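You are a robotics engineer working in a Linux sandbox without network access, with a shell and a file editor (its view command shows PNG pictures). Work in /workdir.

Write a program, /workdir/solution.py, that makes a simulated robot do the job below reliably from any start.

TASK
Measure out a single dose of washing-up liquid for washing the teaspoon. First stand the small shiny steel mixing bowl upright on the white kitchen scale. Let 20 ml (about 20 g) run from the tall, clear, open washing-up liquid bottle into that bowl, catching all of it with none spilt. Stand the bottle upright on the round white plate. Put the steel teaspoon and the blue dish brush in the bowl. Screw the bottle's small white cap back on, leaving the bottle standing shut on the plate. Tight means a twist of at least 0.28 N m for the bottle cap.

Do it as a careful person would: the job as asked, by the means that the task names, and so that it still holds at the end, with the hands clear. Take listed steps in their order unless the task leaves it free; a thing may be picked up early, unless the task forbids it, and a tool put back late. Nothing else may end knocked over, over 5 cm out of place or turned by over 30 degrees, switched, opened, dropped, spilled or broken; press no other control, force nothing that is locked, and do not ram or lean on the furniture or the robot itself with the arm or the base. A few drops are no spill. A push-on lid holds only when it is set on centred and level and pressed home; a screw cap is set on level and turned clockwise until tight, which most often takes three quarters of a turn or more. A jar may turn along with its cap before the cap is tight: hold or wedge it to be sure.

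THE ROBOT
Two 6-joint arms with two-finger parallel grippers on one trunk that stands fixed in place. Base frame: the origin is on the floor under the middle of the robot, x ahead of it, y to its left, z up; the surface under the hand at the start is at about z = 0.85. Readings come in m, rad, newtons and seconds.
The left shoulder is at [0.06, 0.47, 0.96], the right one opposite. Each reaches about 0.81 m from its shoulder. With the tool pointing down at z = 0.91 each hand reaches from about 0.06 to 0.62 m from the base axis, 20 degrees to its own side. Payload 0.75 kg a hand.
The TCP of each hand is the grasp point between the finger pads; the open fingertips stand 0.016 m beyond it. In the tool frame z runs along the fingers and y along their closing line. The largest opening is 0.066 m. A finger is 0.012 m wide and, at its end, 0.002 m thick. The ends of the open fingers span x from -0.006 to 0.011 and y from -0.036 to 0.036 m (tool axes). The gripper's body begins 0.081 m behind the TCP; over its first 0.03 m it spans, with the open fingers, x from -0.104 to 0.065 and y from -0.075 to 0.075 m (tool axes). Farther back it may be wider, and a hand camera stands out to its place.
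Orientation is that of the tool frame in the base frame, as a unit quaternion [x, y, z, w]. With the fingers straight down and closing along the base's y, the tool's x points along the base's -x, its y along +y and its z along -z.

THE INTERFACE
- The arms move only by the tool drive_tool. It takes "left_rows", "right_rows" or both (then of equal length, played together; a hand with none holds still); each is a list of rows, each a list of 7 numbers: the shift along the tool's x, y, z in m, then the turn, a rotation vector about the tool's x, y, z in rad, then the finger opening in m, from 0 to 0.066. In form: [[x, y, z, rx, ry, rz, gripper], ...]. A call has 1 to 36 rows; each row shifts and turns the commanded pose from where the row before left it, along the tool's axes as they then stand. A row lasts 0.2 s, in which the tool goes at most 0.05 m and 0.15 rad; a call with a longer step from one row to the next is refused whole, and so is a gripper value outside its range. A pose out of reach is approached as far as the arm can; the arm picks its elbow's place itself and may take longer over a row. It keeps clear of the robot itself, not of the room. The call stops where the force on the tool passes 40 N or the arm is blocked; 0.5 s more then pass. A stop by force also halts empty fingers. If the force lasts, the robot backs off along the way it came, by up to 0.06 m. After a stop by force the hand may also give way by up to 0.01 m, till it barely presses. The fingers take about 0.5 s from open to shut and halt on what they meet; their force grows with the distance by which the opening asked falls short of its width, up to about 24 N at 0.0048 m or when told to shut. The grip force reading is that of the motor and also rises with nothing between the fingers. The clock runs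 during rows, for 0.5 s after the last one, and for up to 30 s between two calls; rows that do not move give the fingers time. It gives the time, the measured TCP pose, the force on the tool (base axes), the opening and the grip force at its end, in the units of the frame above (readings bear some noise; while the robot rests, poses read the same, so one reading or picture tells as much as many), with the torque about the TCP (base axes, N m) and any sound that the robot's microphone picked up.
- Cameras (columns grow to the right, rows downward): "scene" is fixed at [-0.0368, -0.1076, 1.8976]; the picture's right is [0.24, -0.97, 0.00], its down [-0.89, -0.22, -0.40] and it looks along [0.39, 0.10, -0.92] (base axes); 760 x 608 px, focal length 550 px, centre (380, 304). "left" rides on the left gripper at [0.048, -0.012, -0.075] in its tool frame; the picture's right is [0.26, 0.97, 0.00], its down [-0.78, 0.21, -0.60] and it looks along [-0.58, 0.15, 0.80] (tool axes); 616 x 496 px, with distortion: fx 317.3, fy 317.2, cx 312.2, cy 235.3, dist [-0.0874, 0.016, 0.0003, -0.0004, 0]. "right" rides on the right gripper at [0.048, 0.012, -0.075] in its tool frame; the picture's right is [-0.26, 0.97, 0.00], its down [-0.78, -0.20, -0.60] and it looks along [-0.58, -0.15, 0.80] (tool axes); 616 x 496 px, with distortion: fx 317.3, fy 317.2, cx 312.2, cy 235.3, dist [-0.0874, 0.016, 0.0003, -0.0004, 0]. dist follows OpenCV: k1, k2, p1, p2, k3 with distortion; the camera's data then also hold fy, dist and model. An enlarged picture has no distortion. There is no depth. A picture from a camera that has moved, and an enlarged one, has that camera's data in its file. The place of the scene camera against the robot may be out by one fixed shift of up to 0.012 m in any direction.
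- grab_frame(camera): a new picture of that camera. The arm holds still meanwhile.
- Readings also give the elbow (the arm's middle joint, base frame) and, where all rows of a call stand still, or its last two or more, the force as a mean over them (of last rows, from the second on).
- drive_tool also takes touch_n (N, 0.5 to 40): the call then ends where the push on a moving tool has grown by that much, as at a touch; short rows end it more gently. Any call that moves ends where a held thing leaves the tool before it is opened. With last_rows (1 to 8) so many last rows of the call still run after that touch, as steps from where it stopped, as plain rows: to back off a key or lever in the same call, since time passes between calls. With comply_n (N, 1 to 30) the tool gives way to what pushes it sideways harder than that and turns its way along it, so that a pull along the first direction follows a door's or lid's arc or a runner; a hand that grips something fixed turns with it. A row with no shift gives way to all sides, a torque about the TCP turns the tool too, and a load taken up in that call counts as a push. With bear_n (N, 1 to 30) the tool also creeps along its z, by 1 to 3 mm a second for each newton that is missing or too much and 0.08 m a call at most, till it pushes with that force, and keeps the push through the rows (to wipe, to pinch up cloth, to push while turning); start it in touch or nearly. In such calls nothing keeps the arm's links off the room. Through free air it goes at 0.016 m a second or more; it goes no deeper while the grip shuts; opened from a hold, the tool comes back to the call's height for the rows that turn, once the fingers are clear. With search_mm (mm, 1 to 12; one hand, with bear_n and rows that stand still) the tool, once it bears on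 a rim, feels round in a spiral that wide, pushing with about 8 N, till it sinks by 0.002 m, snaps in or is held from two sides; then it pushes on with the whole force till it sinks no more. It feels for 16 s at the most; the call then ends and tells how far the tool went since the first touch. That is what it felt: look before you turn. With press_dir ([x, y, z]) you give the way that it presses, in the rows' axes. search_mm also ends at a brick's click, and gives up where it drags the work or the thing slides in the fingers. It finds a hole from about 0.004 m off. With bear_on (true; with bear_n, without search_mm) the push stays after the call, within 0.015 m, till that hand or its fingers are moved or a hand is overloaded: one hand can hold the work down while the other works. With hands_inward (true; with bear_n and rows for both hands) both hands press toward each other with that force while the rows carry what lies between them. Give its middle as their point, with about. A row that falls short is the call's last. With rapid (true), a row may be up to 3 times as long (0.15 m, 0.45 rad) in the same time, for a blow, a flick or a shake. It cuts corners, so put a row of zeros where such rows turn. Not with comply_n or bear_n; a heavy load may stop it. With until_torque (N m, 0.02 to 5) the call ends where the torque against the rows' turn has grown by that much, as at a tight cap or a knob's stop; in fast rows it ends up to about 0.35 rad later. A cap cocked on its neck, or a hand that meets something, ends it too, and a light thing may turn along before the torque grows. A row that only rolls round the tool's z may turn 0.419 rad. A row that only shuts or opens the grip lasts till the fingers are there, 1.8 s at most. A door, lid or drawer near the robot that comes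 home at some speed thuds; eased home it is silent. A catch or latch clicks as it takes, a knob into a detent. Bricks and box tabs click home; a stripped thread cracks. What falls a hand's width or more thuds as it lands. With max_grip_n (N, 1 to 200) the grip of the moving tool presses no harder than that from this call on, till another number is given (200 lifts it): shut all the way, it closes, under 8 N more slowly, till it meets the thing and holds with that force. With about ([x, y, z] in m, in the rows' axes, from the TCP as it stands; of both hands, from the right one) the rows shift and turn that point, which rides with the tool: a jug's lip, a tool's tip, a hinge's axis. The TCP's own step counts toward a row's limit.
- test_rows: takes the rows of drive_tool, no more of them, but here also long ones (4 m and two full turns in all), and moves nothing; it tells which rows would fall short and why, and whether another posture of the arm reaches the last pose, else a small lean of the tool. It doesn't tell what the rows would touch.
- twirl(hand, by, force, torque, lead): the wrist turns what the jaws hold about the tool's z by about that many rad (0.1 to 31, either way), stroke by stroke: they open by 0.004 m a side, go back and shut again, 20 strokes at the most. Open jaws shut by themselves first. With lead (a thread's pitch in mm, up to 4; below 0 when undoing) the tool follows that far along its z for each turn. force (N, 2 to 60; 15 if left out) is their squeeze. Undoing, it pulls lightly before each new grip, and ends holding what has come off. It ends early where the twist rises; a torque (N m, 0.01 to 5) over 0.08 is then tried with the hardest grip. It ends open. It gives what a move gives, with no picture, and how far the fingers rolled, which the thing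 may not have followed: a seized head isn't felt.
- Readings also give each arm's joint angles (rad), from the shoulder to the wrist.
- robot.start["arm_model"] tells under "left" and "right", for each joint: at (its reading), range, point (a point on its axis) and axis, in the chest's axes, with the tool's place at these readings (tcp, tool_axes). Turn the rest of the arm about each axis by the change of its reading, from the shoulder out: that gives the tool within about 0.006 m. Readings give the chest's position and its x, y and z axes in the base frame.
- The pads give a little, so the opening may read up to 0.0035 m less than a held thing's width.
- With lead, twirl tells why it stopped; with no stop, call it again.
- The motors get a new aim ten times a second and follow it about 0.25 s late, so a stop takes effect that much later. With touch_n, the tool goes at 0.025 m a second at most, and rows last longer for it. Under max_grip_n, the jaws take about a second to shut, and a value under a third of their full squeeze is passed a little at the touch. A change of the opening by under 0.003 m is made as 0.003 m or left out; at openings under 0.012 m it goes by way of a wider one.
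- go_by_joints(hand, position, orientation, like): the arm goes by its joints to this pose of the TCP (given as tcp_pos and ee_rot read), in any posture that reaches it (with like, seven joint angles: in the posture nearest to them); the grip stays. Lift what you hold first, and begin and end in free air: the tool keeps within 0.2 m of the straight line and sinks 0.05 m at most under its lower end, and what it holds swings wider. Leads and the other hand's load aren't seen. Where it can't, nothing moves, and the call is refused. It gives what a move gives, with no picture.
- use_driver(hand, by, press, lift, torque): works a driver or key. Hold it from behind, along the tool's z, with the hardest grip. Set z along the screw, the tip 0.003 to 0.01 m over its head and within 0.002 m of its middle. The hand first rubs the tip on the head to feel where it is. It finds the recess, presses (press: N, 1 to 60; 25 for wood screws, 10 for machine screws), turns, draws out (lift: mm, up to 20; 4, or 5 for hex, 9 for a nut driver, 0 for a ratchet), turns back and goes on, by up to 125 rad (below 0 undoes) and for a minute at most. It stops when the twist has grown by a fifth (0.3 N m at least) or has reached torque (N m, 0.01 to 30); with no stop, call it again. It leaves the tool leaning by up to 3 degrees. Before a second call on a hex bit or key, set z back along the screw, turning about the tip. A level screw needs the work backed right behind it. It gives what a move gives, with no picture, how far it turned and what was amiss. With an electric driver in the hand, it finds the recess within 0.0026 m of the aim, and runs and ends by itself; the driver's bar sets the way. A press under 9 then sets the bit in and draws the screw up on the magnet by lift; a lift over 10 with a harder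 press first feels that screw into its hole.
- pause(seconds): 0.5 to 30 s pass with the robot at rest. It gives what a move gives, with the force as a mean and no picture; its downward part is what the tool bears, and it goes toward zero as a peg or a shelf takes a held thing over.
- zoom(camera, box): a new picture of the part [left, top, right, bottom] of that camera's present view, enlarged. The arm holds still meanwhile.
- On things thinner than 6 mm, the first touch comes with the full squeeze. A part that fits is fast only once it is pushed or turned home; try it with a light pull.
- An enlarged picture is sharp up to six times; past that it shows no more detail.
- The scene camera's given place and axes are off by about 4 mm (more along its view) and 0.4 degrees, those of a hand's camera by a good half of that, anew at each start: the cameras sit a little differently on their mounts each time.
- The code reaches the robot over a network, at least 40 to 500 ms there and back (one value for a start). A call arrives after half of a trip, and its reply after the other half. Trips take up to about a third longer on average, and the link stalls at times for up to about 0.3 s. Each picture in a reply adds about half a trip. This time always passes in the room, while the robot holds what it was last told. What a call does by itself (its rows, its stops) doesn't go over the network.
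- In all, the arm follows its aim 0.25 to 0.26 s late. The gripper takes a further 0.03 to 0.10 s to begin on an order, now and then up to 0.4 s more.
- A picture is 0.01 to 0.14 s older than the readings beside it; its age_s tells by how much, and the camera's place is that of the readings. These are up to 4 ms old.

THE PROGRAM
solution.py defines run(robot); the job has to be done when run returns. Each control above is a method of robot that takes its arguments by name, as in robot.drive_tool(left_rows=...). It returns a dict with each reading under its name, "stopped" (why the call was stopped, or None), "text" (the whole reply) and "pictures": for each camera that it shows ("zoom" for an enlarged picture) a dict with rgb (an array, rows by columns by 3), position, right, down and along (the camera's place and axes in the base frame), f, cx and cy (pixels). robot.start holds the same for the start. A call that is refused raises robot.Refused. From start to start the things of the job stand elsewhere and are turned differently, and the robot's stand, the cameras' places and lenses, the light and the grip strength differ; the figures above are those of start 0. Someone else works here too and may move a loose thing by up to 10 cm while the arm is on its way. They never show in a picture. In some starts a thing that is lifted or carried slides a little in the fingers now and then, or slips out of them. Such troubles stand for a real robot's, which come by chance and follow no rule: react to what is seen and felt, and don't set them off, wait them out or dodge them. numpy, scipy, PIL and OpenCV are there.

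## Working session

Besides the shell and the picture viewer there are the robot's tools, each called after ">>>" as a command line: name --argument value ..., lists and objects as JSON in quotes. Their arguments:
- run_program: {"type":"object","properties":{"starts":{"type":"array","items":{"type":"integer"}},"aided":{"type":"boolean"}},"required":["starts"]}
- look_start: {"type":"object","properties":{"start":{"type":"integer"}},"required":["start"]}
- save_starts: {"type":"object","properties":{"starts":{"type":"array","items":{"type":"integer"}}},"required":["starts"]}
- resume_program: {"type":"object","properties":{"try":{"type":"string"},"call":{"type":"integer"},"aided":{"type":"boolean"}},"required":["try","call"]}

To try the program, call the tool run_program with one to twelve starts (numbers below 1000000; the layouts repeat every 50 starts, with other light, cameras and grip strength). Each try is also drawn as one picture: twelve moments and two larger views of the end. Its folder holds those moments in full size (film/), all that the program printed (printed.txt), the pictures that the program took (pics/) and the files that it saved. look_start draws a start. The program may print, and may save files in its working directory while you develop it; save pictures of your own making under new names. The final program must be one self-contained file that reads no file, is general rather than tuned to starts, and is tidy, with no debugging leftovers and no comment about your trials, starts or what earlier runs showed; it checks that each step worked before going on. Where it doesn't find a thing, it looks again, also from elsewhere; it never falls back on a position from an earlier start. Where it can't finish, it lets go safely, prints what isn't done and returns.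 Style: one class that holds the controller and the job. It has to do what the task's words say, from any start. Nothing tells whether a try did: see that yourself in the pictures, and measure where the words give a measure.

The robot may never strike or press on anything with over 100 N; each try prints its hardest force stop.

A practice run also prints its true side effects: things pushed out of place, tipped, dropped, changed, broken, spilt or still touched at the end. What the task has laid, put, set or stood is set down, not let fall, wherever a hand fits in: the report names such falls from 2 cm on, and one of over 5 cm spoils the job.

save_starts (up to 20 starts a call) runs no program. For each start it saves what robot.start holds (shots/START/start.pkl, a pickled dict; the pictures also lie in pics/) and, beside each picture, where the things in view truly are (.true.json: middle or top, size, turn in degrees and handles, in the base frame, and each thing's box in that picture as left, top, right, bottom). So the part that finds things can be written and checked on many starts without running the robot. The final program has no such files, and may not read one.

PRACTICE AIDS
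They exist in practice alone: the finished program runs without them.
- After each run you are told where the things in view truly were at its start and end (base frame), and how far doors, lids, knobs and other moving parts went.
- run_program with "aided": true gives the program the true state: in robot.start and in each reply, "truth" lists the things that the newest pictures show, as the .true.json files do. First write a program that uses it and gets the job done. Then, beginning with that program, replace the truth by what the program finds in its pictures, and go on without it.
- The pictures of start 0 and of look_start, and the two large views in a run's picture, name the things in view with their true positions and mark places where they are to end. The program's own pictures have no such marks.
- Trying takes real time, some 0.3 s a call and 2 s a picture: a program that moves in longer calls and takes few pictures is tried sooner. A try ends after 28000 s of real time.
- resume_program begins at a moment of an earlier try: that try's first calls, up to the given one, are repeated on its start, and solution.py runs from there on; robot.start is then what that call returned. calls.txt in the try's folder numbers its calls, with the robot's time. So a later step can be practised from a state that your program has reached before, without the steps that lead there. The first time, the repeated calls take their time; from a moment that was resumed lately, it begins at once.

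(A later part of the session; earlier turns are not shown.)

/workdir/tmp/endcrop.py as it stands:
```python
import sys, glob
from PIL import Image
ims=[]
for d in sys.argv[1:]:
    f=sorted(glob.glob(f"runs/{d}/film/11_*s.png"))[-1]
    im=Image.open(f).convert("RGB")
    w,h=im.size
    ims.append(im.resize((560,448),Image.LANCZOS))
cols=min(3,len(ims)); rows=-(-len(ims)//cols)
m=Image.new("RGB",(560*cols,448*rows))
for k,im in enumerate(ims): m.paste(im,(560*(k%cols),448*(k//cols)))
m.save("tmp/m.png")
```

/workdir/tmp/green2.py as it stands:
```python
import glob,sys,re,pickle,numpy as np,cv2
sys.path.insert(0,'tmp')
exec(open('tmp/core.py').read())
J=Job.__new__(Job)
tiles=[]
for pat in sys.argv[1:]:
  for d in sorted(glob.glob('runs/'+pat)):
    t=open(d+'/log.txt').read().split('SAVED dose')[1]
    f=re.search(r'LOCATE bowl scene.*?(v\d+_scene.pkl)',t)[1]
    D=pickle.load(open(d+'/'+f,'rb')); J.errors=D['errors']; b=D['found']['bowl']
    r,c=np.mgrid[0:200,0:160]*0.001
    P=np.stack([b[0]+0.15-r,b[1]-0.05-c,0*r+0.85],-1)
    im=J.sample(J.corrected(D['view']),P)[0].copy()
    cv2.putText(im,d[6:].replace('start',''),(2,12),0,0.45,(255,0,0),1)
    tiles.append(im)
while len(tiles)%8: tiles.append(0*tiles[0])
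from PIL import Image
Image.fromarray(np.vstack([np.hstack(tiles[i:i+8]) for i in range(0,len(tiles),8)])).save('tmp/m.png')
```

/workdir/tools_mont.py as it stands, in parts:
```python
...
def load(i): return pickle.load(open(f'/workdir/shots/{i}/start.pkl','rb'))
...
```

```bash
cd /workdir; cat runs/066_start40/calls.txt | cut -c1-140 | awk 'NR>150' | head -400 | grep -n -i -E "zoom|twirl" | head -120; ls runs/066_start40/film; grep -n "def " solution.py | head -150
```

```text
3:153 276.5 s zoom
7:157 285.8 s zoom
9:159 289.2 s zoom
11:161 293.3 s zoom
13:163 296.7 s zoom
15:165 300.0 s zoom
17:167 303.0 s zoom
19:169 305.9 s zoom
21:171 309.0 s zoom
23:173 312.1 s zoom
25:175 315.0 s zoom
27:177 317.8 s zoom
29:179 320.7 s zoom
31:181 323.6 s zoom
33:183 326.4 s zoom
35:185 329.5 s zoom
37:187 332.5 s zoom
39:189 335.3 s zoom
41:191 338.8 s zoom
43:193 341.6 s zoom
45:195 345.1 s zoom
47:197 348.5 s zoom
49:199 351.3 s zoom
51:201 354.8 s zoom
53:203 358.2 s zoom
55:205 361.1 s zoom
57:207 364.5 s zoom
59:209 367.9 s zoom
61:211 370.8 s zoom
63:213 374.2 s zoom
65:215 377.6 s zoom
67:217 380.5 s zoom
69:219 384.0 s zoom
71:221 387.4 s zoom
75:225 395.5 s zoom
77:227 398.9 s zoom
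80:230 413.5 s zoom
100:250 443.1 s zoom
101:251 443.7 s zoom
102:252 444.4 s zoom
128:278 490.8 s zoom
142:292 518.2 s zoom
152:302 534.5 s zoom
154:304 538.0 s zoom
156:306 545.3 s zoom
170:320 572.1 s zoom
179:329 587.2 s zoom
181:331 590.7 s zoom
183:333 598.0 s zoom
184:334 598.6 s zoom
185:335 599.3 s zoom
186:336 600.0 s zoom
188:338 608.7 s zoom
200:350 624.3 s zoom
218:368 655.4 s zoom
222:372 659.2 s zoom
281:431 748.2 s zoom
282:432 748.8 s zoom
283:433 749.5 s zoom
284:434 750.1 s zoom
285:435 750.7 s zoom
294:444 785.6 s zoom
00_0s.png
01_16s.png
02_58s.png
03_104s.png
04_131s.png
05_189s.png
06_237s.png
07_335s.png
08_466s.png
09_586s.png
10_686s.png
11_786s.png
132:    def __init__(self, robot):
157:    def turn(vector):
161:    def turn_vector(matrix):
165:    def about_y(angle):
170:    def about_z(angle):
175:    def heading(angle):
179:    def bearing(vector):
183:    def wrap(angle, period=2 * np.pi):
187:    def at_height(point, z):
191:    def apart(a, b):
194:    def tool(self, azimuth, pitch, roll=0.0):
200:    def links(self, hand, q):
210:    def forward(self, hand, q):
213:    def postures(self, hand, point, axes, margin=0.03):
229:    def slack(self, hand, q):
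234:    def zeros(self, hand, errors=None):
239:    def read_joints(self, hand):
242:    def joints(self, hand):
245:    def pose(self, hand):
250:    def gap(self, hand):
253:    def holds(self, hand):
256:    def play(self, hand, q):
266:    def trace(self, hand, poses, q=None, step=0.02, turn=0.1):
286:    def sweep(start, end, step=0.1):
291:    def gripper(self, hand):
298:    def body(self, hand, q):
305:    def clearances(self, hand, path, touch=()):
322:    def clearance(self, hand, path, touch=()):
325:    def spills(self, hand, path):
329:    def choose(self, hand, options, touch=(), suits=None, from_here=False):
349:    def can(self, hand, options, *more):
356:    def waypoints(self, hand, start, goal, count):
375:    def route(self, hand, goal, count=90):
411:    def ask(self, control, **arguments):
416:    def send(self, hand, rows, **options):
422:    def rows(self, hand, start, end):
430:    def drive(self, hand, path, free=True, caution=1.0, after=None):
456:    def fall_in_step(self, hand):
465:    def settle(self, hand, point, axes, within=0.0015):
467:        def error(pose):
485:    def line(self, hand, poses, step):
491:    def follow(self, hand, path, free=True, after=None):
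506:    def move(self, hand, *poses, step=0.012, within=None, free=True):
512:    def lower(self, hand, point, axes, above, below, within=0.003):
525:    def roll(self, hand, angle, **options):
531:    def travel(self, hand, goal):
538:    def fingers(self, hand, opening):
545:    def park(self, hand):
553:    def view(self, camera, picture):
559:    def corrected(self, view, errors=None):
572:    def project(view, points):
584:    def inside(view, pixels, border=1):
588:    def sample(self, view, points, image=None):
594:    def grab(self, camera):
600:    def without_grain(look, *arguments):
605:    def enlarge(self, view, point, reach):
618:    def map_points(rows, columns):
621:    def on_counter(self, points, errors=None):
628:    def faint_marks(self, view, points):
640:    def draw_map(self):
653:    def clear_marks(marks, least, share):
660:    def match_marks(self, view, reach, most):
670:    def nudged(self, view, change):
673:    def rough_fit(self, view, spread, reach):
695:    def count_sightings(self, hand):
698:    def register(self, view):
718:            def misses(change):
726:    def note_fingertips(self, view):
742:    def tip_misses(self, hand, errors):
750:    def mark_misses(self, sighting, errors):
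754:    def learn_from(self, view):
761:        def misses(errors):
772:    def foreseen(self, hand, q):
779:    def telling(self, sighting):
785:    def stations(self, hand):
802:    def calibrate(self, hand):
818:    def calibrate_all(self):
827:    def refine(corners, step):
833:    def shape(self, name):
850:    def edges(self, name, eye):
862:    def hiding(self, view, name, point):
874:    def unhidden(self, view, name, point):
886:    def edge_view(self, view, name, point, grain, doubt=0.15):
904:    def fits(self, name, view, place, shifts):
928:    def match(self, name, view, near, reach, swing, step, expected=None):
949:    def floor(self, name, point):
957:    def spot(self, place, offset):
961:    def cap_on(self):
964:    def note(self, name, place):
972:    def locate(self, name, view, near, doubt=0.15):
987:    def search(self, name, camera, strip=None):
1008:    def lookouts(self, hand, aim):
1014:    def looks(self, name, cameras):
1038:    def find(self, name, cameras=("scene",)):
1045:    def known(self, name):
1049:    def find_held_cap(self):
1065:    def find_mouth(self, rough, axes):
1077:    def read_display(self, view):
1092:    def weigh(self, view, last=None):
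1105:    def tip_depth(axes, opening):
1110:    def approach(self, hand, name, plans, touch=(), suits=None):
1129:    def approach_open(self, hand, name, grips, opening=OPEN, suits=None):
1133:    def check_grip(self, hand, name, change=OPEN):
1140:    def grasp(self, hand, name):
1145:    def lift(self, hand, name, height):
1156:    def holding_at(self, hand, point, yaw):
1162:    def part_with(self, hand):
1169:    def let_go(self, hand, wider, *shifts):
1180:    def put_back(self, hand):
1188:    def clear(self, hand):
1202:    def find_large_things(self):
1208:    def survey(self):
1223:    def bowl_on_scale(self):
1226:    def stand_bowl(self):
1228:        def grips(bowl):
1240:        def settings():
1259:    def approach_bowl(self, hand, plans, touch=()):
1265:    def work_place(self):
1278:    def slide_plate(self, target):
1280:        def pushes(plate):
1301:    def drag_plate(self, target):
1303:        def grips(plate):
1321:    def bring_plate_near(self):
1328:    def return_plate(self):
1337:    def cap_grips(self, cap, pitches=(90,)):
1345:    def handy(self, point):
1351:    def lay_cap_ready(self):
1353:        def settings():
1373:    def prepare(self):
1380:    def wrist_up(q):
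1384:    def turn_bottle(self):
1386:        def grips(bottle):
1404:    def take_bottle(self):
1406:        def grips(bottle):
1420:    def watch_scale(self):
1422:        def stations():
1432:    def pour(self, view, tilt):
1449:    def dose(self):
1451:        def pourings(bowl):
1477:    def bottle_on_plate(self):
1480:    def stand_bottle(self):
1482:        def settings(plate):
1500:    def layings(self, bowl):
1522:    def bowl_has_gained(self):
1528:    def handle_grips(self, name, place, inward=0.0, steepest=(30, 24)):
1539:    def take_by_handle(self, name, wide=OPEN, **limits):
1548:    def spoon_in_reach(self, place):
1557:    def bring_spoon_near(self):
1559:        def settings():
1580:    def put_in_bowl(self, name):
```

```bash
cd /workdir; sed -n 1075,1104p solution.py; sed -n 1418,1478p solution.py; sed -n 1520,1528p solution.py; sed -n 1580,1741p solution.py; cat runs/066_start40/pics/250_zoom.json; head -20 runs/066_start40/calls.txt
```

```text
        return rough + [*shifts[fits.argmax()], 0]

    def read_display(self, view):
        """The number on the scale's display in an enlarged picture, or None."""
        rows, columns = np.mgrid[-130:130, -220:220] * 0.0002
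        points = self.spot(self.found["scale"], DISPLAY + np.stack([-rows, -columns, 0 * rows], -1))
        grey = self.sample(self.corrected(view), points)[0].mean(-1)
        _, labels, boxes, _ = cv2.connectedComponentsWithStats((grey < 0.42 * np.median(grey)).astype(np.uint8))
        number = ""
        for label in np.argsort(boxes[:, 0]):
            x, y, width, height, _ = boxes[label]
            if 50 < height < 85 and 30 < width < 65 and abs(y + height / 2 - 130) < 60:
                ink = cv2.resize(np.float32(labels[y:y + height, x:x + width] == label), (5, 8), interpolation=cv2.INTER_AREA)
                misfits = np.sqrt(((DIGITS - ink.ravel()) ** 2).mean(1))
                number += str(misfits.argmin()) if misfits.min() < 0.2 else "?"
        return int(number[:-1]) if number[:-1].isdigit() else None

    def weigh(self, view, last=None):
        """What the scale shows once it has come to rest, read with the camera of a view."""
        for _ in range(8):
            weight = self.read_display(self.enlarge(view, self.spot(self.found["scale"], DISPLAY), 0.04))
            if weight is not None and weight == last:
                return weight
            last = weight
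            self.ask("pause", seconds=2)
        raise RuntimeError("the scale can't be read")

    # ------------------------------------------------------------------ taking and putting

    @staticmethod
        self.lift("right", "bottle", 0.06)

    def watch_scale(self):
        """Point the left hand's camera at the display."""
        def stations():
            for side in (38, 25, 50, 10):
                toward = self.found["scale"][3] - side * DEG
                point = self.spot(self.found["scale"], DISPLAY) - 0.164 * self.heading(toward) + 0.16 * UP
                yield 0.01 * abs(side - 38), [(point, self.tool(toward, 80 * DEG))]

        self.grip["left"] = OPEN
        self.travel("left", self.choose("left", stations())[0])
        return self.grab("left")

    def pour(self, view, tilt):
        """Dip the tilted bottle again and again, as far as gives a few grams each time, until the dose is there within a gram."""
        level, weight = self.joints("right")[5] + tilt, self.weigh(view)
        tilt, running = tilt + 12 * DEG, False
        while weight < self.empty_weight + DOSE - 1 and tilt < 117 * DEG:
            self.check_grip("right", "bottle", 0.0019)
            dip, rest = (np.r_[self.joints("right")[:5], level - angle] for angle in (tilt, tilt - 4 * DEG))
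            self.follow("right", self.sweep(self.joints("right"), dip, 0.09) + [dip] * 2 + [rest] * 4, free=False)
            gained = self.weigh(view, None if running else weight) - weight
            if gained < -5:
                raise RuntimeError("the bowl has left the scale")
            weight += gained
            flow = max(gained, 0) + (3 if gained > 0 and not running else 0)
            wanted = np.clip((self.empty_weight + DOSE - weight) / 2.2, 1, 3.5)
            tilt += DEG * (0.5 * (wanted ** 0.67 - flow ** 0.67) + 0.04 * gained)
            running |= gained > 0

    def dose(self):
        """Tip the bottle over the bowl while the left hand's camera reads the scale."""
        def pourings(bowl):
            length = BOTTLE_HEIGHT - self.held["right"][1][0]
            for azimuth in np.arange(-10, 61, 5) * DEG:
                point = bowl[:3] - (length + 0.025) * self.heading(azimuth + np.pi / 2) + 0.185 * UP
                tipped = [(point, self.tool(azimuth, 0, -tilt * DEG)) for tilt in (70, 118)]
                yield abs(azimuth - 15 * DEG), [(point + 0.01 * UP, self.tool(azimuth, 0)), *tipped]

        self.stand_bowl()
        self.take_bottle()
        upright, tipped, _ = self.approach_bowl("right", pourings)
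        view = self.watch_scale()
        if self.empty_weight is None:
            self.empty_weight = self.weigh(view)
        self.move("right", tipped, step=0.02, within=0.003)
        try:
            self.pour(view, 70 * DEG)
        finally:
            self.move("right", tipped, step=0.02, free=False)
            self.ask("pause", seconds=1.5)
            self.move("right", upright, step=0.02, free=False)
        weight = self.weigh(view)
        self.park("left")
        if weight < self.empty_weight + DOSE - 1:
            raise RuntimeError(f"only {weight - self.empty_weight} g ran from the bottle")
        self.weight = weight

    def bottle_on_plate(self):
        return self.apart(self.find("plate"), self.find("bottle")) < 0.03
            yield costs[k], [(points[k] + back + 0.03 * UP, axes[k]), (points[k] + 0.015 * UP, axes[k]), (points[k], axes[k])]

    def bowl_has_gained(self):
        """Whether the scale shows that something has come into the bowl since it was last read."""
        before, self.weight = self.weight, self.weigh(self.watch_scale())
        self.park("left")
        return self.weight > before + 4

    def handle_grips(self, name, place, inward=0.0, steepest=(30, 24)):
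    def put_in_bowl(self, name):
        """Take the spoon or the brush by its handle and lay it in the bowl."""
        if self.weight is None:
            raise RuntimeError("the dose has to come first")
        if name in self.taken_at:
            self.stand_bowl()
            if self.bowl_has_gained():
                return
        place = self.find(name)
        if name == "spoon" and not self.spoon_in_reach(place):
            self.bring_spoon_near()
        self.take_by_handle(name)
        poses = self.approach_bowl("left", self.layings, ["scale", "spoon"])
        self.check_grip("left", name)
        self.move("left", *poses[:2], step=0.01, within=0.003)
        self.move("left", poses[2], step=0.005, free=False)
        self.check_grip("left", name)
        balls = self.body("left", self.joints("left"))[:len(self.load["left"])]
        self.part_with("left")
        self.obstacles[name] = np.c_[balls[:, :2], balls[:, 3] + 0.03, balls[:, 2] + balls[:, 3] + 0.01]
        self.fingers("left", self.gap("left") + 0.016)
        self.move("left", *poses[1::-1], free=False)
        if not self.bowl_has_gained():
            raise RuntimeError(f"the {name} isn't in the bowl")

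    def put_spoon_in(self):
        self.put_in_bowl("spoon")

    def put_brush_in(self):
        self.put_in_bowl("brush")

    def steady_bottle(self):
        """Hold the standing bottle with the left hand, and bear on it a little, or the arm would creep up with it."""
        def grips(bottle):
            toward = self.bearing(bottle[:3] - SHOULDER["left"])
            askew = self.wrap(bottle[3] - toward, np.pi)
            for share, short in itertools.product((1, 0.75, 0.5, 0.25), (0, 0.005, 0.01, 0.015)):
                axes = self.tool(toward + share * askew, 0)
                point = bottle[:3] + 0.125 * UP - short * axes[:, 2]
                if (1 - share) * abs(askew) < 20 * DEG:
                    yield 3 * (1 - share) * abs(askew) + 30 * short, [(point - 0.085 * axes[:, 2], axes), (point, axes)]

        def firm(q):
            return abs(q[3]) < 1.7

        self.grip["left"] = OPEN
        if not self.can("left", grips(self.find("bottle")), ["bottle"], firm):
            self.take_bottle()
            self.stand_bottle()
        self.move("left", *self.approach("left", "bottle", grips, suits=firm), step=0.008, within=0.0015)
        self.grasp("left", "bottle")
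        point, axes = self.pose("left")
        self.move("left", (point - 0.004 * UP, axes), free=False)

    def top_of_bottle(self):
        """Roughly where the mouth of the held bottle is. The bottle leans as it is shifted, so its top moves most."""
        standing = self.found["bottle"]
        fit, held = self.locate("bottle", self.cameras["scene"], standing)
        return standing[:3] + BOTTLE_HEIGHT * UP + (1.35 * (held - standing)[:3] if fit + EXPECTED > CERTAIN["bottle"] else 0)

    def over_neck(self):
        """The axes of the right tool at the start of a stroke."""
        return self.tool(self.bearing(self.found["bottle"][:3] - SHOULDER["right"]), np.pi / 2, -2.85)

    def set_cap_on(self):
        """Fetch the cap and let it down over the neck."""
        mouth, axes = self.top_of_bottle(), self.over_neck()
        self.move("right", *self.approach_open("right", "cap", self.cap_grips), within=0.001)
        self.lift("right", "cap", 0.05)
        beside = mouth + 0.018 * UP - axes @ (self.held["right"][1] + [0.03, 0, 0])
        self.travel("right", self.choose("right", [(0, [(beside, axes)])], ["bottle"])[0])
        for _ in range(3):
            self.check_grip("right", "cap")
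            self.held["right"] = "cap", self.find_held_cap(), axes.T
            mouth = self.find_mouth(mouth, axes)
            point = self.holding_at("right", mouth, 0)[0]
            self.move("right", (point + 0.014 * UP, axes), step=0.01)
            borne = self.lower("right", point, axes, 0.006, CAP_DEPTH + 0.013, within=0.001)
            if self.pose("right")[0][2] > point[2] - 0.6 * CAP_DEPTH:
                self.roll("right", 0, bear_n=8, search_mm=6)
            if borne and abs(point[2] - CAP_DEPTH - self.pose("right")[0][2]) < 0.4 * CAP_DEPTH:
                return self.part_with("right")
            self.move("right", (point + 0.018 * UP, axes), step=0.006, free=False)
        raise RuntimeError("the cap doesn't go over the neck")

    def regrip_cap(self):
        """Take the cap on the neck in the middle of the fingers, with the wrist rolled back, and bear on it a little."""
        point, axes = self.found["cap"][:3] + 0.019 * UP, self.over_neck()
        if self.grip["right"] == 0:
            self.fall_in_step("right")
            self.fingers("right", self.gap("right") + 0.016)
            self.follow("right", self.sweep(self.joints("right"), np.r_[self.joints("right")[:5], -2.85], 0.14))
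        else:
            self.travel("right", self.choose("right", [(0, [(point + 0.045 * UP, axes), (point, axes)])], ["bottle", "cap"])[0])
        self.move("right", (point, axes), within=0.001)
        self.grasp("right", "cap")
        self.move("right", (point - 0.006 * UP, axes), free=False)

    def tighten_cap(self):
        """Turn the cap clockwise, stroke by stroke, until the twist is well past tight or the fingers slip on it."""
        readings, twists = [], np.zeros(1)
        for _ in range(3):
            self.regrip_cap()
            while self.joints("right")[5] < 2.7:
                self.roll("right", 0.07 if twists[-1] > 0.08 else 0.2)
                self.check_grip("right", "cap")
                readings.append(self.reading["right_ft_torque"][2])
                twists = readings - np.median(readings[:9])
                if twists[-1] > TIGHT + 0.2 or (twists.max() > TIGHT + 0.02 and twists.argmax() < len(twists) - 4):
                    return
        raise RuntimeError("the cap doesn't get tight")

    def shut_bottle(self):
        """Screw the cap on with the right hand while the left one keeps the bottle from turning."""
        if not (self.cap_tight and self.cap_on()):
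            self.stand_bottle()
            self.attempt(self.bring_plate_near)
            if not self.cap_on() and not self.can("right", self.cap_grips(self.known("cap")), ["cap", "counter"]):
                self.lay_cap_ready()
            self.steady_bottle()
            if not self.cap_on() or self.find("cap")[2] == COUNTER:
                self.set_cap_on()
            self.tighten_cap()
            self.cap_tight, sideways = True, 0.05 * self.pose("right")[1][:, 0]
            self.let_go("right", OPEN, 0.045 * UP, 0.02 * UP + sideways, 0.02 * UP - sideways)
            self.park("right")
            self.let_go("left", OPEN, -0.085 * self.pose("left")[1][:, 2])
            self.park("left")
        if not self.bottle_on_plate() or self.find("cap")[2] == COUNTER:
            raise RuntimeError("the bottle doesn't stand shut on the plate")

    # ------------------------------------------------------------------ the whole job

    def attempt(self, step):
        """Try a step up to four times, clearing the hands after each mishap. Gives the last mishap, or None."""
        for _ in range(4):
            try:
                return step()
            except (RuntimeError, self.robot.Refused) as trouble:
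                mishap = str(trouble)
            for hand in 2 * HANDS[::-1]:
                with contextlib.suppress(RuntimeError, self.robot.Refused):
                    self.clear(hand)
        return mishap

    def do(self):
        """Do the steps in their order, and print those that couldn't be done."""
        mishap = self.attempt(self.survey)
        if mishap:
            print(f"Nothing is done: {mishap}.")
            return
        for step, words in ((self.stand_bowl, "stand the bowl on the scale"), (self.prepare, None),
                            (self.dose, "dose the liquid"), (self.stand_bottle, "stand the bottle on the plate"),
                            (self.put_spoon_in, "put the spoon in the bowl"), (self.put_brush_in, "put the brush in the bowl"),
                            (self.shut_bottle, "screw the cap on"), (self.return_plate, "slide the plate back")):
            mishap = self.attempt(step)
            if mishap and words:
                print(f"Not done: {words}, as {mishap}.")


def run(robot):
    Job(robot).do()
1 3.9 s drive_tool
2 7.9 s drive_tool
3 8.3 s grab_frame
4 9.3 s zoom
5 10.1 s grab_frame
6 10.8 s zoom
7 11.4 s grab_frame
8 12.1 s zoom
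9 12.7 s grab_frame
10 15.5 s zoom
11 16.3 s grab_frame
12 16.9 s zoom
13 17.4 s zoom
14 18.0 s zoom
15 18.6 s zoom
16 19.1 s zoom
17 19.7 s zoom
18 20.2 s zoom
19 20.8 s zoom
20 21.4 s zoomcat: runs/066_start40/pics/250_zoom.json: No such file or directory
```

```bash
cd /workdir; ls runs/066_start40/pics | grep zoom.png | tr '\n' ' '; echo; cat runs/066_start40/pics/$(ls runs/066_start40/pics | grep zoom.json | sed -n 100p); ls tmp/*.py | tr '\n' ' '
```

```text
005_zoom.png 007_zoom.png 009_zoom.png 011_zoom.png 013_zoom.png 014_zoom.png 015_zoom.png 016_zoom.png 017_zoom.png 018_zoom.png 019_zoom.png 020_zoom.png 021_zoom.png 023_zoom.png 024_zoom.png 025_zoom.png 026_zoom.png 027_zoom.png 028_zoom.png 029_zoom.png 071_zoom.png 072_zoom.png 073_zoom.png 074_zoom.png 076_zoom.png 079_zoom.png 082_zoom.png 083_zoom.png 084_zoom.png 117_zoom.png 118_zoom.png 136_zoom.png 169_zoom.png 170_zoom.png 173_zoom.png 181_zoom.png 186_zoom.png 188_zoom.png 190_zoom.png 192_zoom.png 195_zoom.png 197_zoom.png 199_zoom.png 201_zoom.png 203_zoom.png 205_zoom.png 208_zoom.png 210_zoom.png 212_zoom.png 214_zoom.png 216_zoom.png 218_zoom.png 221_zoom.png 223_zoom.png 225_zoom.png 227_zoom.png 229_zoom.png 231_zoom.png 234_zoom.png 236_zoom.png 238_zoom.png 240_zoom.png 242_zoom.png 244_zoom.png 247_zoom.png 249_zoom.png 251_zoom.png 253_zoom.png 255_zoom.png 260_zoom.png 262_zoom.png 265_zoom.png 287_zoom.png 288_zoom.png 289_zoom.png 316_zoom.png 331_zoom.png 342_zoom.png 344_zoom.png 346_zoom.png 361_zoom.png 371_zoom.png 373_zoom.png 375_zoom.png 376_zoom.png 377_zoom.png 378_zoom.png 380_zoom.png 393_zoom.png 412_zoom.png 416_zoom.png 477_zoom.png 478_zoom.png 479_zoom.png 480_zoom.png 481_zoom.png 491_zoom.png 
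tmp/a.py tmp/a1.py tmp/a2.py tmp/a3.py tmp/a4.py tmp/a5.py tmp/core.py tmp/core_mod.py tmp/dbg.py tmp/dips.py tmp/dips2.py tmp/e1.py tmp/e10.py tmp/e11.py tmp/e12.py tmp/e2.py tmp/e20.py tmp/e21.py tmp/e22.py tmp/e23.py tmp/e3.py tmp/e4.py tmp/e5.py tmp/e5b.py tmp/e6.py tmp/e60.py tmp/e61.py tmp/e62.py tmp/e63.py tmp/e64.py tmp/e7.py tmp/e8.py tmp/e9.py tmp/ed.py tmp/endcrop.py tmp/fall.py tmp/fall2.py tmp/final.py tmp/green.py tmp/green2.py tmp/lean.py tmp/lint.py tmp/near.py tmp/opt.py tmp/opt2.py tmp/p1.py tmp/p48.py tmp/p49.py tmp/p50.py tmp/p51.py tmp/q1.py tmp/q2.py tmp/q3.py tmp/rank.py tmp/s1.py tmp/s2.py tmp/s3.py tmp/s4.py tmp/s5.py tmp/solution_066.py tmp/sp.py tmp/sp2.py tmp/sp3.py tmp/sp4.py tmp/sp5.py tmp/srch.py tmp/t1.py tmp/t10.py tmp/t11.py tmp/t12.py tmp/t2.py tmp/t3.py tmp/t4.py tmp/t5.py tmp/t6.py tmp/t7.py tmp/t8.py tmp/t9.py tmp/two.py tmp/v1.py tmp/v2.py tmp/v3.py tmp/v4.py tmp/w1.py tmp/w2.py tmp/w3.py tmp/w4.py tmp/w5.py tmp/w6.py tmp/w7.py tmp/w8.py tmp/w9.py tmp/x1.py tmp/x10.py tmp/x2.py tmp/x3.py tmp/x4.py tmp/x5.py tmp/x6.py tmp/x7.py tmp/x8.py tmp/x9.py cat: runs/066_start40/pics/: Is a directory
```

```bash
cd /workdir; cat > tmp/disp66.py <<'E'
import json, glob, sys, numpy as np
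from PIL import Image, ImageDraw
rows=[]
for s in range(40,50):
    d=f"runs/066_start{s}/pics"
    fs=sorted(glob.glob(d+"/*_zoom.json"))
    sel=[]
    for f in fs:
        j=json.load(open(f))
        p=np.array(j["position"]); a=np.array(j["along"])
        sel.append((int(f.split("/")[-1].split("_")[0]),p,a,j.get("f"),f[:-4]+"png"))
    # hand-camera zooms grouped by unchanged camera place
    groups=[]
    for n,p,a,fo,png in sel:
        if p[2]>1.6: continue
        if groups and np.linalg.norm(groups[-1][-1][1]-p)<0.004 and groups[-1][-1][2]@a>0.999: groups[-1].append((n,p,a,fo,png))
        else: groups.append([(n,p,a,fo,png)])
    print(s,[(g[0][0],len(g)) for g in groups])
    big=max(groups,key=len)
    after=[x for g in groups for x in g if x[0]>big[-1][0] and np.linalg.norm(x[1]-big[0][1])<0.08]
    rows.append((s,[big[0],big[-1]]+([after[-1]] if after else []), len(big)))
W,H=300,240
m=Image.new("RGB",(W*6,H*5))
dr=ImageDraw.Draw(m)
for k,(s,items,n) in enumerate(rows):
    for i,it in enumerate(items):
        im=Image.open(it[4]).convert("RGB").rotate(180).resize((W,H),Image.LANCZOS)
        x,y=W*(3*(k%2)+i),H*(k//2)
        m.paste(im,(x,y)); dr.text((x+4,y+4),f"start {s} pic {it[0]}",fill=(255,0,0))
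m.save("tmp/m.png")
E
./py tmp/disp66.py
```

```text
40 [(186, 35), (342, 4), (412, 1), (416, 1)]
41 [(222, 39), (418, 1), (422, 1)]
42 [(177, 33), (329, 2), (357, 2), (394, 1), (398, 1)]
43 [(179, 38), (411, 1), (415, 1)]
44 [(159, 42), (377, 1), (381, 1)]
45 [(199, 34), (334, 2), (361, 2), (404, 1), (408, 1)]
46 [(177, 34), (306, 2), (334, 2), (372, 1), (376, 1)]
47 [(180, 34), (306, 4), (376, 1), (380, 1)]
48 [(183, 39), (407, 1), (411, 1)]
49 [(190, 39), (383, 1), (387, 1)]
```

```bash
cd /workdir; cat > tmp/disp66.py <<'E'
import json, glob, sys, numpy as np
from PIL import Image, ImageDraw
rows=[]
for s in range(40,50):
    d=f"runs/066_start{s}/pics"
    sel=[]
    for f in sorted(glob.glob(d+"/*_zoom.json")):
        j=json.load(open(f)); p=np.array(j["position"])
        if p[2]<1.6: sel.append((int(f.split("/")[-1].split("_")[0]),p,f[:-4]+"png"))
    sel=[x for x in sel if np.linalg.norm(x[1]-sel[0][1])<0.03]
    groups=[]
    for x in sel:
        if groups and x[0]-groups[-1][-1][0]<9: groups[-1].append(x)
        else: groups.append([x])
    print(s,[(g[0][0],g[-1][0],len(g)) for g in groups])
    rows.append((s,[groups[0][0]]+[g[-1] for g in groups]))
W,H=240,190
m=Image.new("RGB",(W*8,H*5)); dr=ImageDraw.Draw(m)
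for k,(s,items) in enumerate(rows):
    for i,it in enumerate(items[:4]):
        im=Image.open(it[2]).convert("RGB").resize((W,H),Image.LANCZOS)
        x,y=W*(4*(k%2)+i),H*(k//2)
        m.paste(im,(x,y)); dr.text((x+4,y+4),f"start {s} pic {it[0]}",fill=(255,0,0))
m.save("tmp/m.png")
E
./py tmp/disp66.py
```

```text
40 [(186, 262, 35), (342, 344, 2), (371, 373, 2)]
41 [(222, 300, 35), (345, 347, 2), (373, 375, 2)]
42 [(177, 248, 33), (329, 331, 2), (357, 359, 2)]
43 [(179, 253, 34), (337, 339, 2), (367, 369, 2)]
44 [(159, 242, 38), (302, 305, 2), (333, 335, 2)]
45 [(199, 201, 2), (211, 280, 32), (334, 336, 2), (361, 364, 2)]
46 [(177, 251, 34), (306, 308, 2), (334, 336, 2)]
47 [(180, 254, 34), (306, 308, 2), (335, 337, 2)]
48 [(183, 255, 33), (309, 311, 2), (340, 342, 2), (370, 372, 2)]
49 [(190, 265, 35), (321, 323, 2), (351, 353, 2)]
```

View /workdir/tmp/m.png

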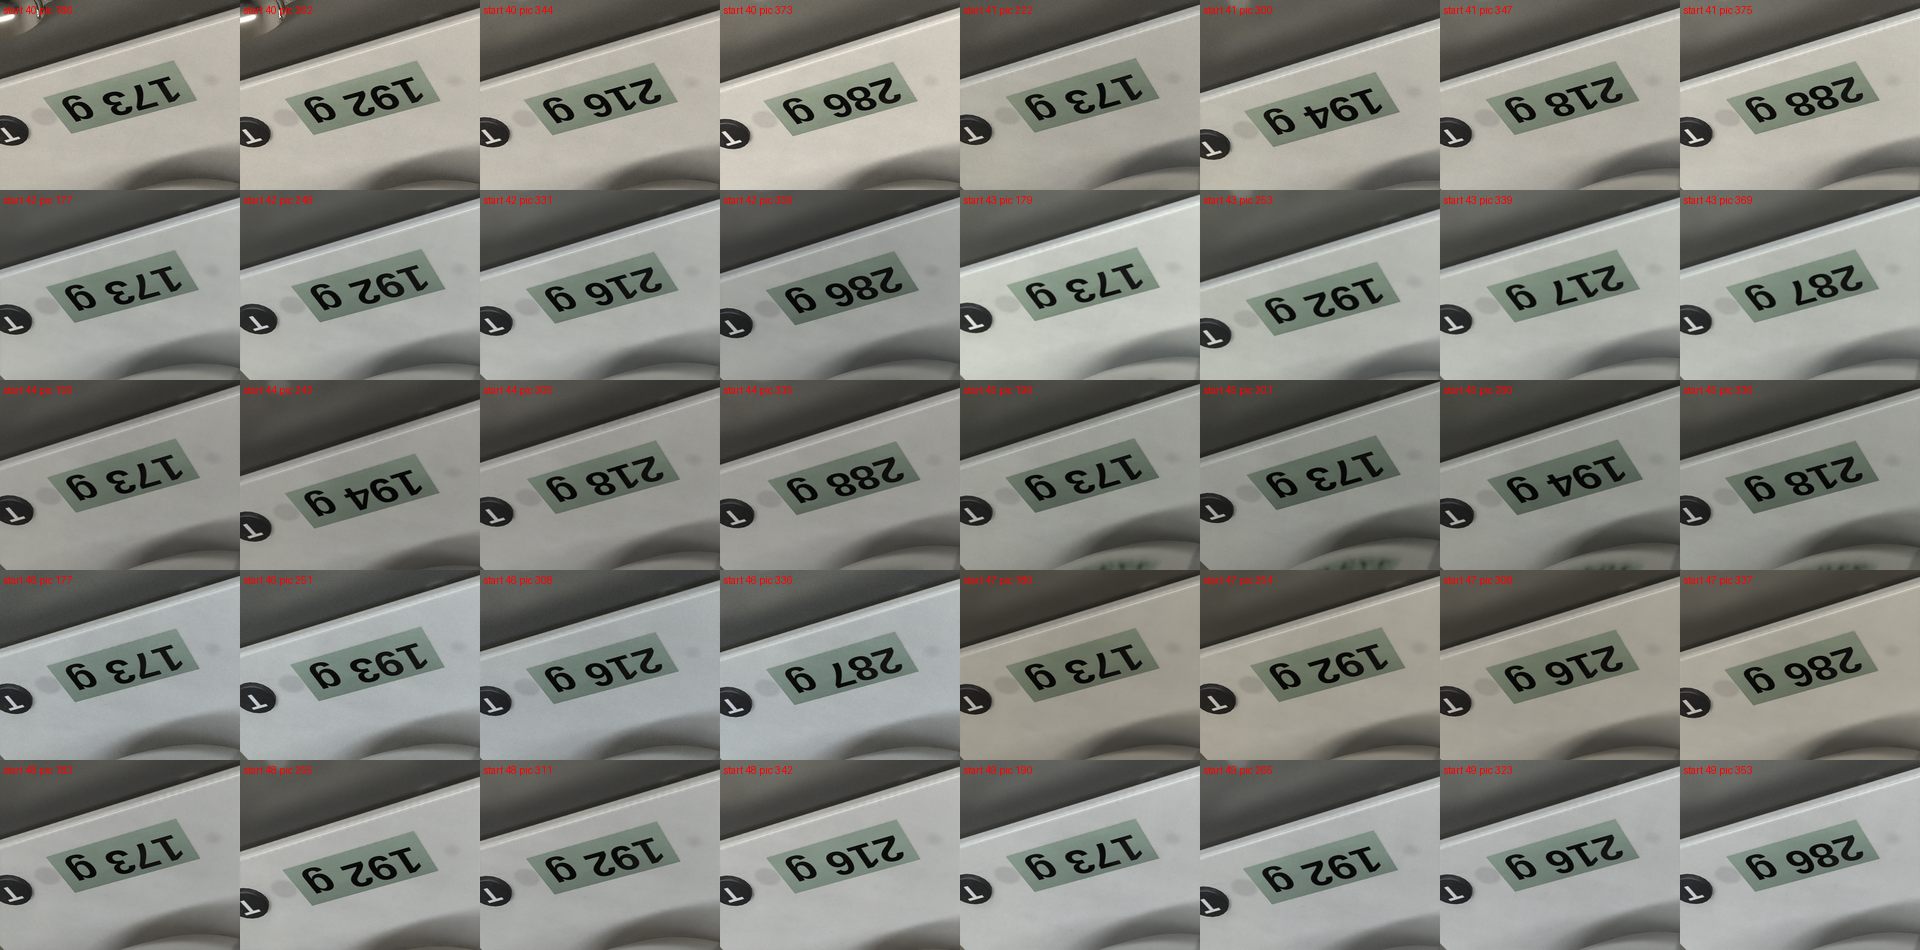

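```bash
cd /workdir; ./py tmp/endcrop.py 066_start40 066_start41 066_start42 066_start43 066_start44 066_start45; cp tmp/m.png tmp/m1.png; ./py tmp/endcrop.py 066_start46 066_start47 066_start48 066_start49; cp tmp/m.png tmp/m2.png; for s in 40 41 42 43 44 45 46 47 48 49; do echo "== $s: $(wc -l < runs/066_start$s/calls.txt) calls; printed: $(cat runs/066_start$s/printed.txt)"; grep -v -E "^[0-9]+ [0-9.]+ s (drive_tool|zoom|grab_frame|pause|go_by_joints)$" runs/066_start$s/calls.txt; done; ./py tmp/green2.py '066_*' | tail -12
```

```text
== 40: 444 calls; printed: 
== 41: 461 calls; printed: 
== 42: 430 calls; printed: 
== 43: 434 calls; printed: 
== 44: 406 calls; printed: 
== 45: 442 calls; printed: 
== 46: 414 calls; printed: 
== 47: 420 calls; printed: 
== 48: 448 calls; printed: 
== 49: 427 calls; printed: Traceback (most recent call last):
  File "/workdir/tmp/green2.py", line 8, in <module>
    t=open(d+'/log.txt').read().split('SAVED dose')[1]
      ~~~~^^^^^^^^^^^^^^
FileNotFoundError: [Errno 2] No such file or directory: 'runs/066_start40/log.txt'
```

View /workdir/tmp/m1.png

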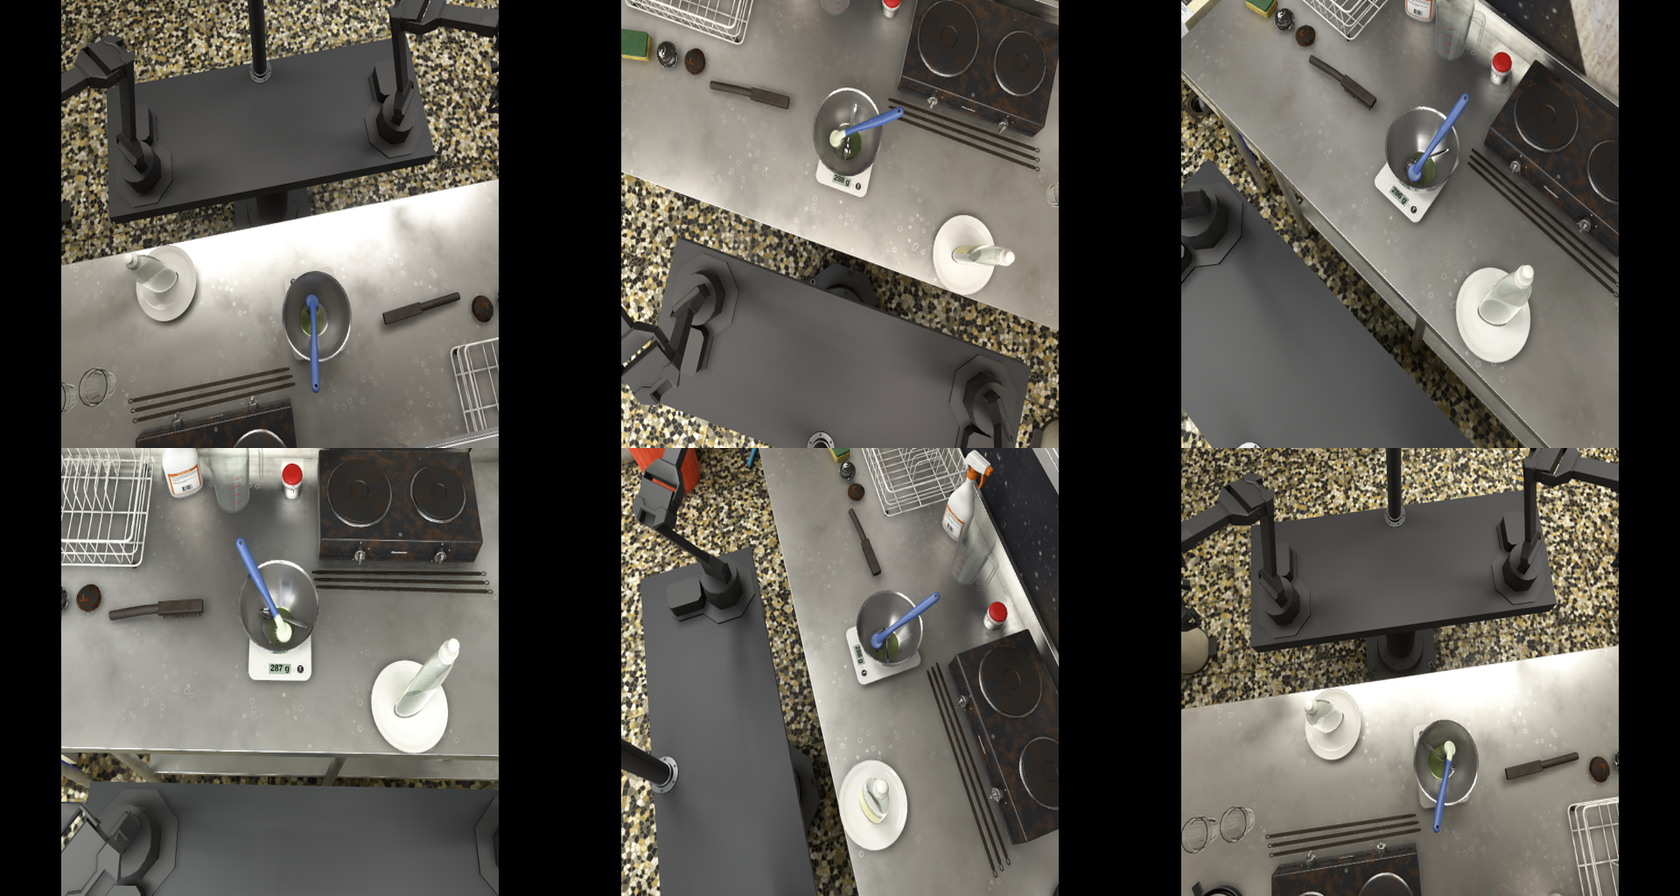

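View /workdir/tmp/m2.png

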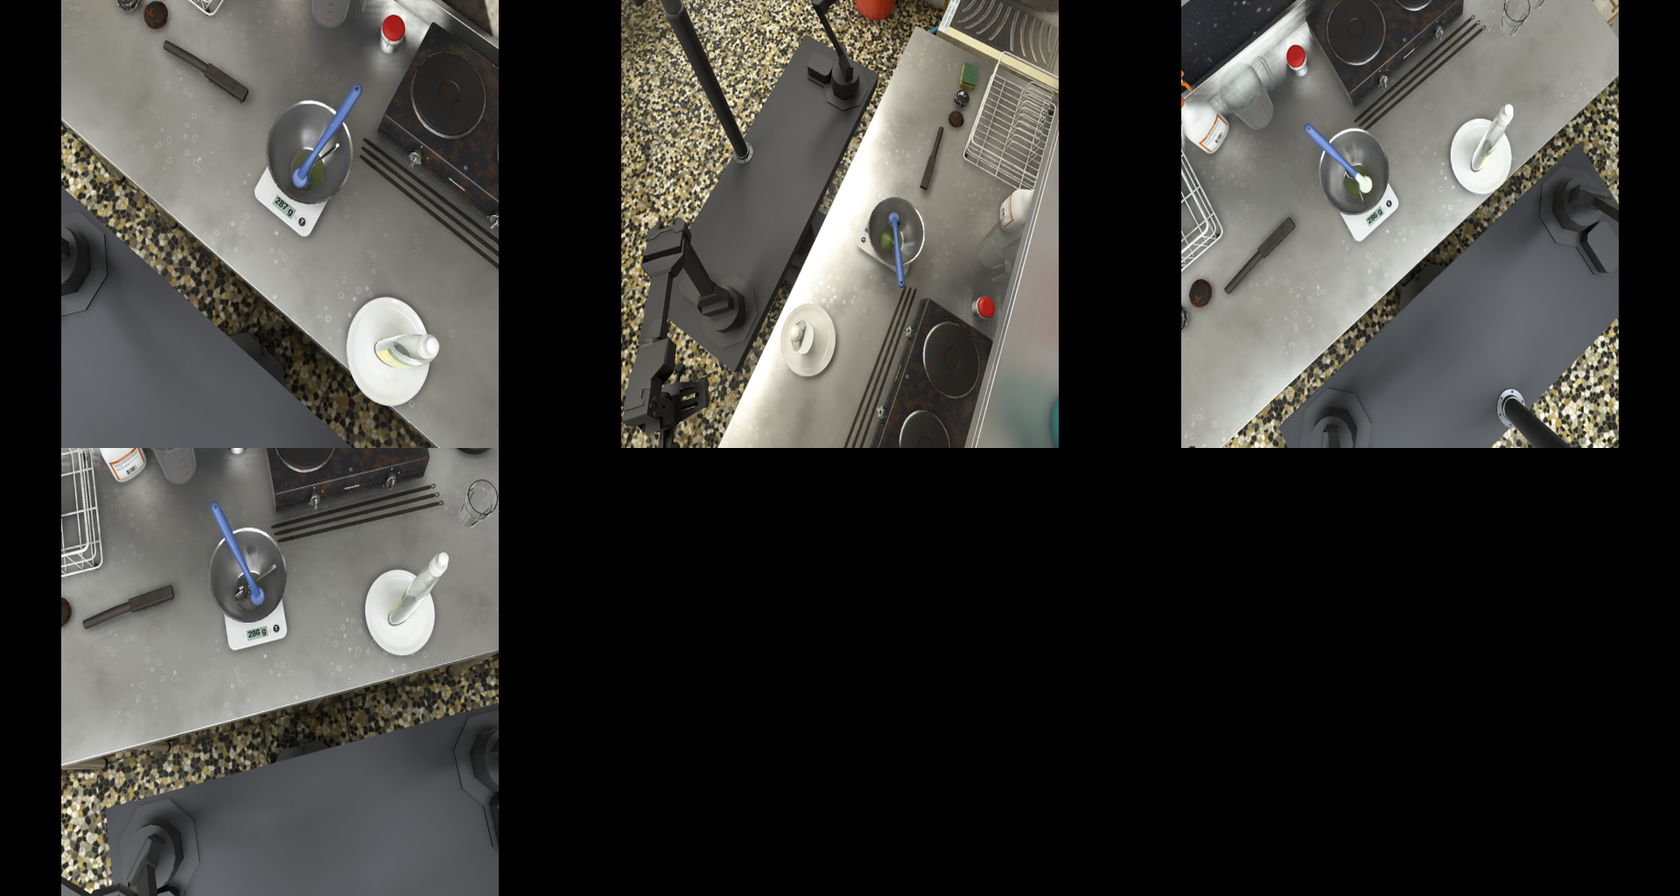

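```bash
cd /workdir; cat tmp/green2.py; ls runs/066_start48/pics | awk -F_ '$1>264 && $1<345' | grep png | tr '\n' ' '; echo; ls runs/066_start45/pics | awk -F_ '$1>185 && $1<215' | grep png | tr '\n' ' '; echo; sed -n 160,190p runs/066_start45/calls.txt | tr '\n' ';'
```

```text
import glob,sys,re,pickle,numpy as np,cv2
sys.path.insert(0,'tmp')
exec(open('tmp/core.py').read())
J=Job.__new__(Job)
tiles=[]
for pat in sys.argv[1:]:
  for d in sorted(glob.glob('runs/'+pat)):
    t=open(d+'/log.txt').read().split('SAVED dose')[1]
    f=re.search(r'LOCATE bowl scene.*?(v\d+_scene.pkl)',t)[1]
    D=pickle.load(open(d+'/'+f,'rb')); J.errors=D['errors']; b=D['found']['bowl']
    r,c=np.mgrid[0:200,0:160]*0.001
    P=np.stack([b[0]+0.15-r,b[1]-0.05-c,0*r+0.85],-1)
    im=J.sample(J.corrected(D['view']),P)[0].copy()
    cv2.putText(im,d[6:].replace('start',''),(2,12),0,0.45,(255,0,0),1)
    tiles.append(im)
while len(tiles)%8: tiles.append(0*tiles[0])
from PIL import Image
Image.fromarray(np.vstack([np.hstack(tiles[i:i+8]) for i in range(0,len(tiles),8)])).save('tmp/m.png')
279_zoom.png 280_zoom.png 281_zoom.png 286_left.png 305_zoom.png 308_left.png 309_zoom.png 311_zoom.png 313_zoom.png 318_left.png 330_zoom.png 339_left.png 340_zoom.png 342_zoom.png 344_zoom.png 
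188_zoom.png 194_zoom.png 198_left.png 199_zoom.png 201_zoom.png 211_zoom.png 213_zoom.png 
160 281.2 s zoom;161 288.9 s drive_tool;162 289.4 s zoom;163 292.6 s drive_tool;164 293.9 s drive_tool;165 295.4 s drive_tool;166 297.4 s drive_tool;167 300.1 s drive_tool;168 300.5 s zoom;169 307.4 s drive_tool;170 308.8 s pause;171 309.4 s grab_frame;172 310.1 s zoom;173 313.3 s pause;174 313.8 s zoom;175 317.5 s drive_tool;176 318.7 s drive_tool;177 320.0 s drive_tool;178 321.1 s drive_tool;179 322.2 s drive_tool;180 323.4 s drive_tool;181 324.7 s drive_tool;182 325.9 s drive_tool;183 326.3 s zoom;184 329.4 s pause;185 329.9 s zoom;186 332.8 s drive_tool;187 333.3 s zoom;188 335.9 s drive_tool;189 336.3 s zoom;190 339.0 s drive_tool;
```

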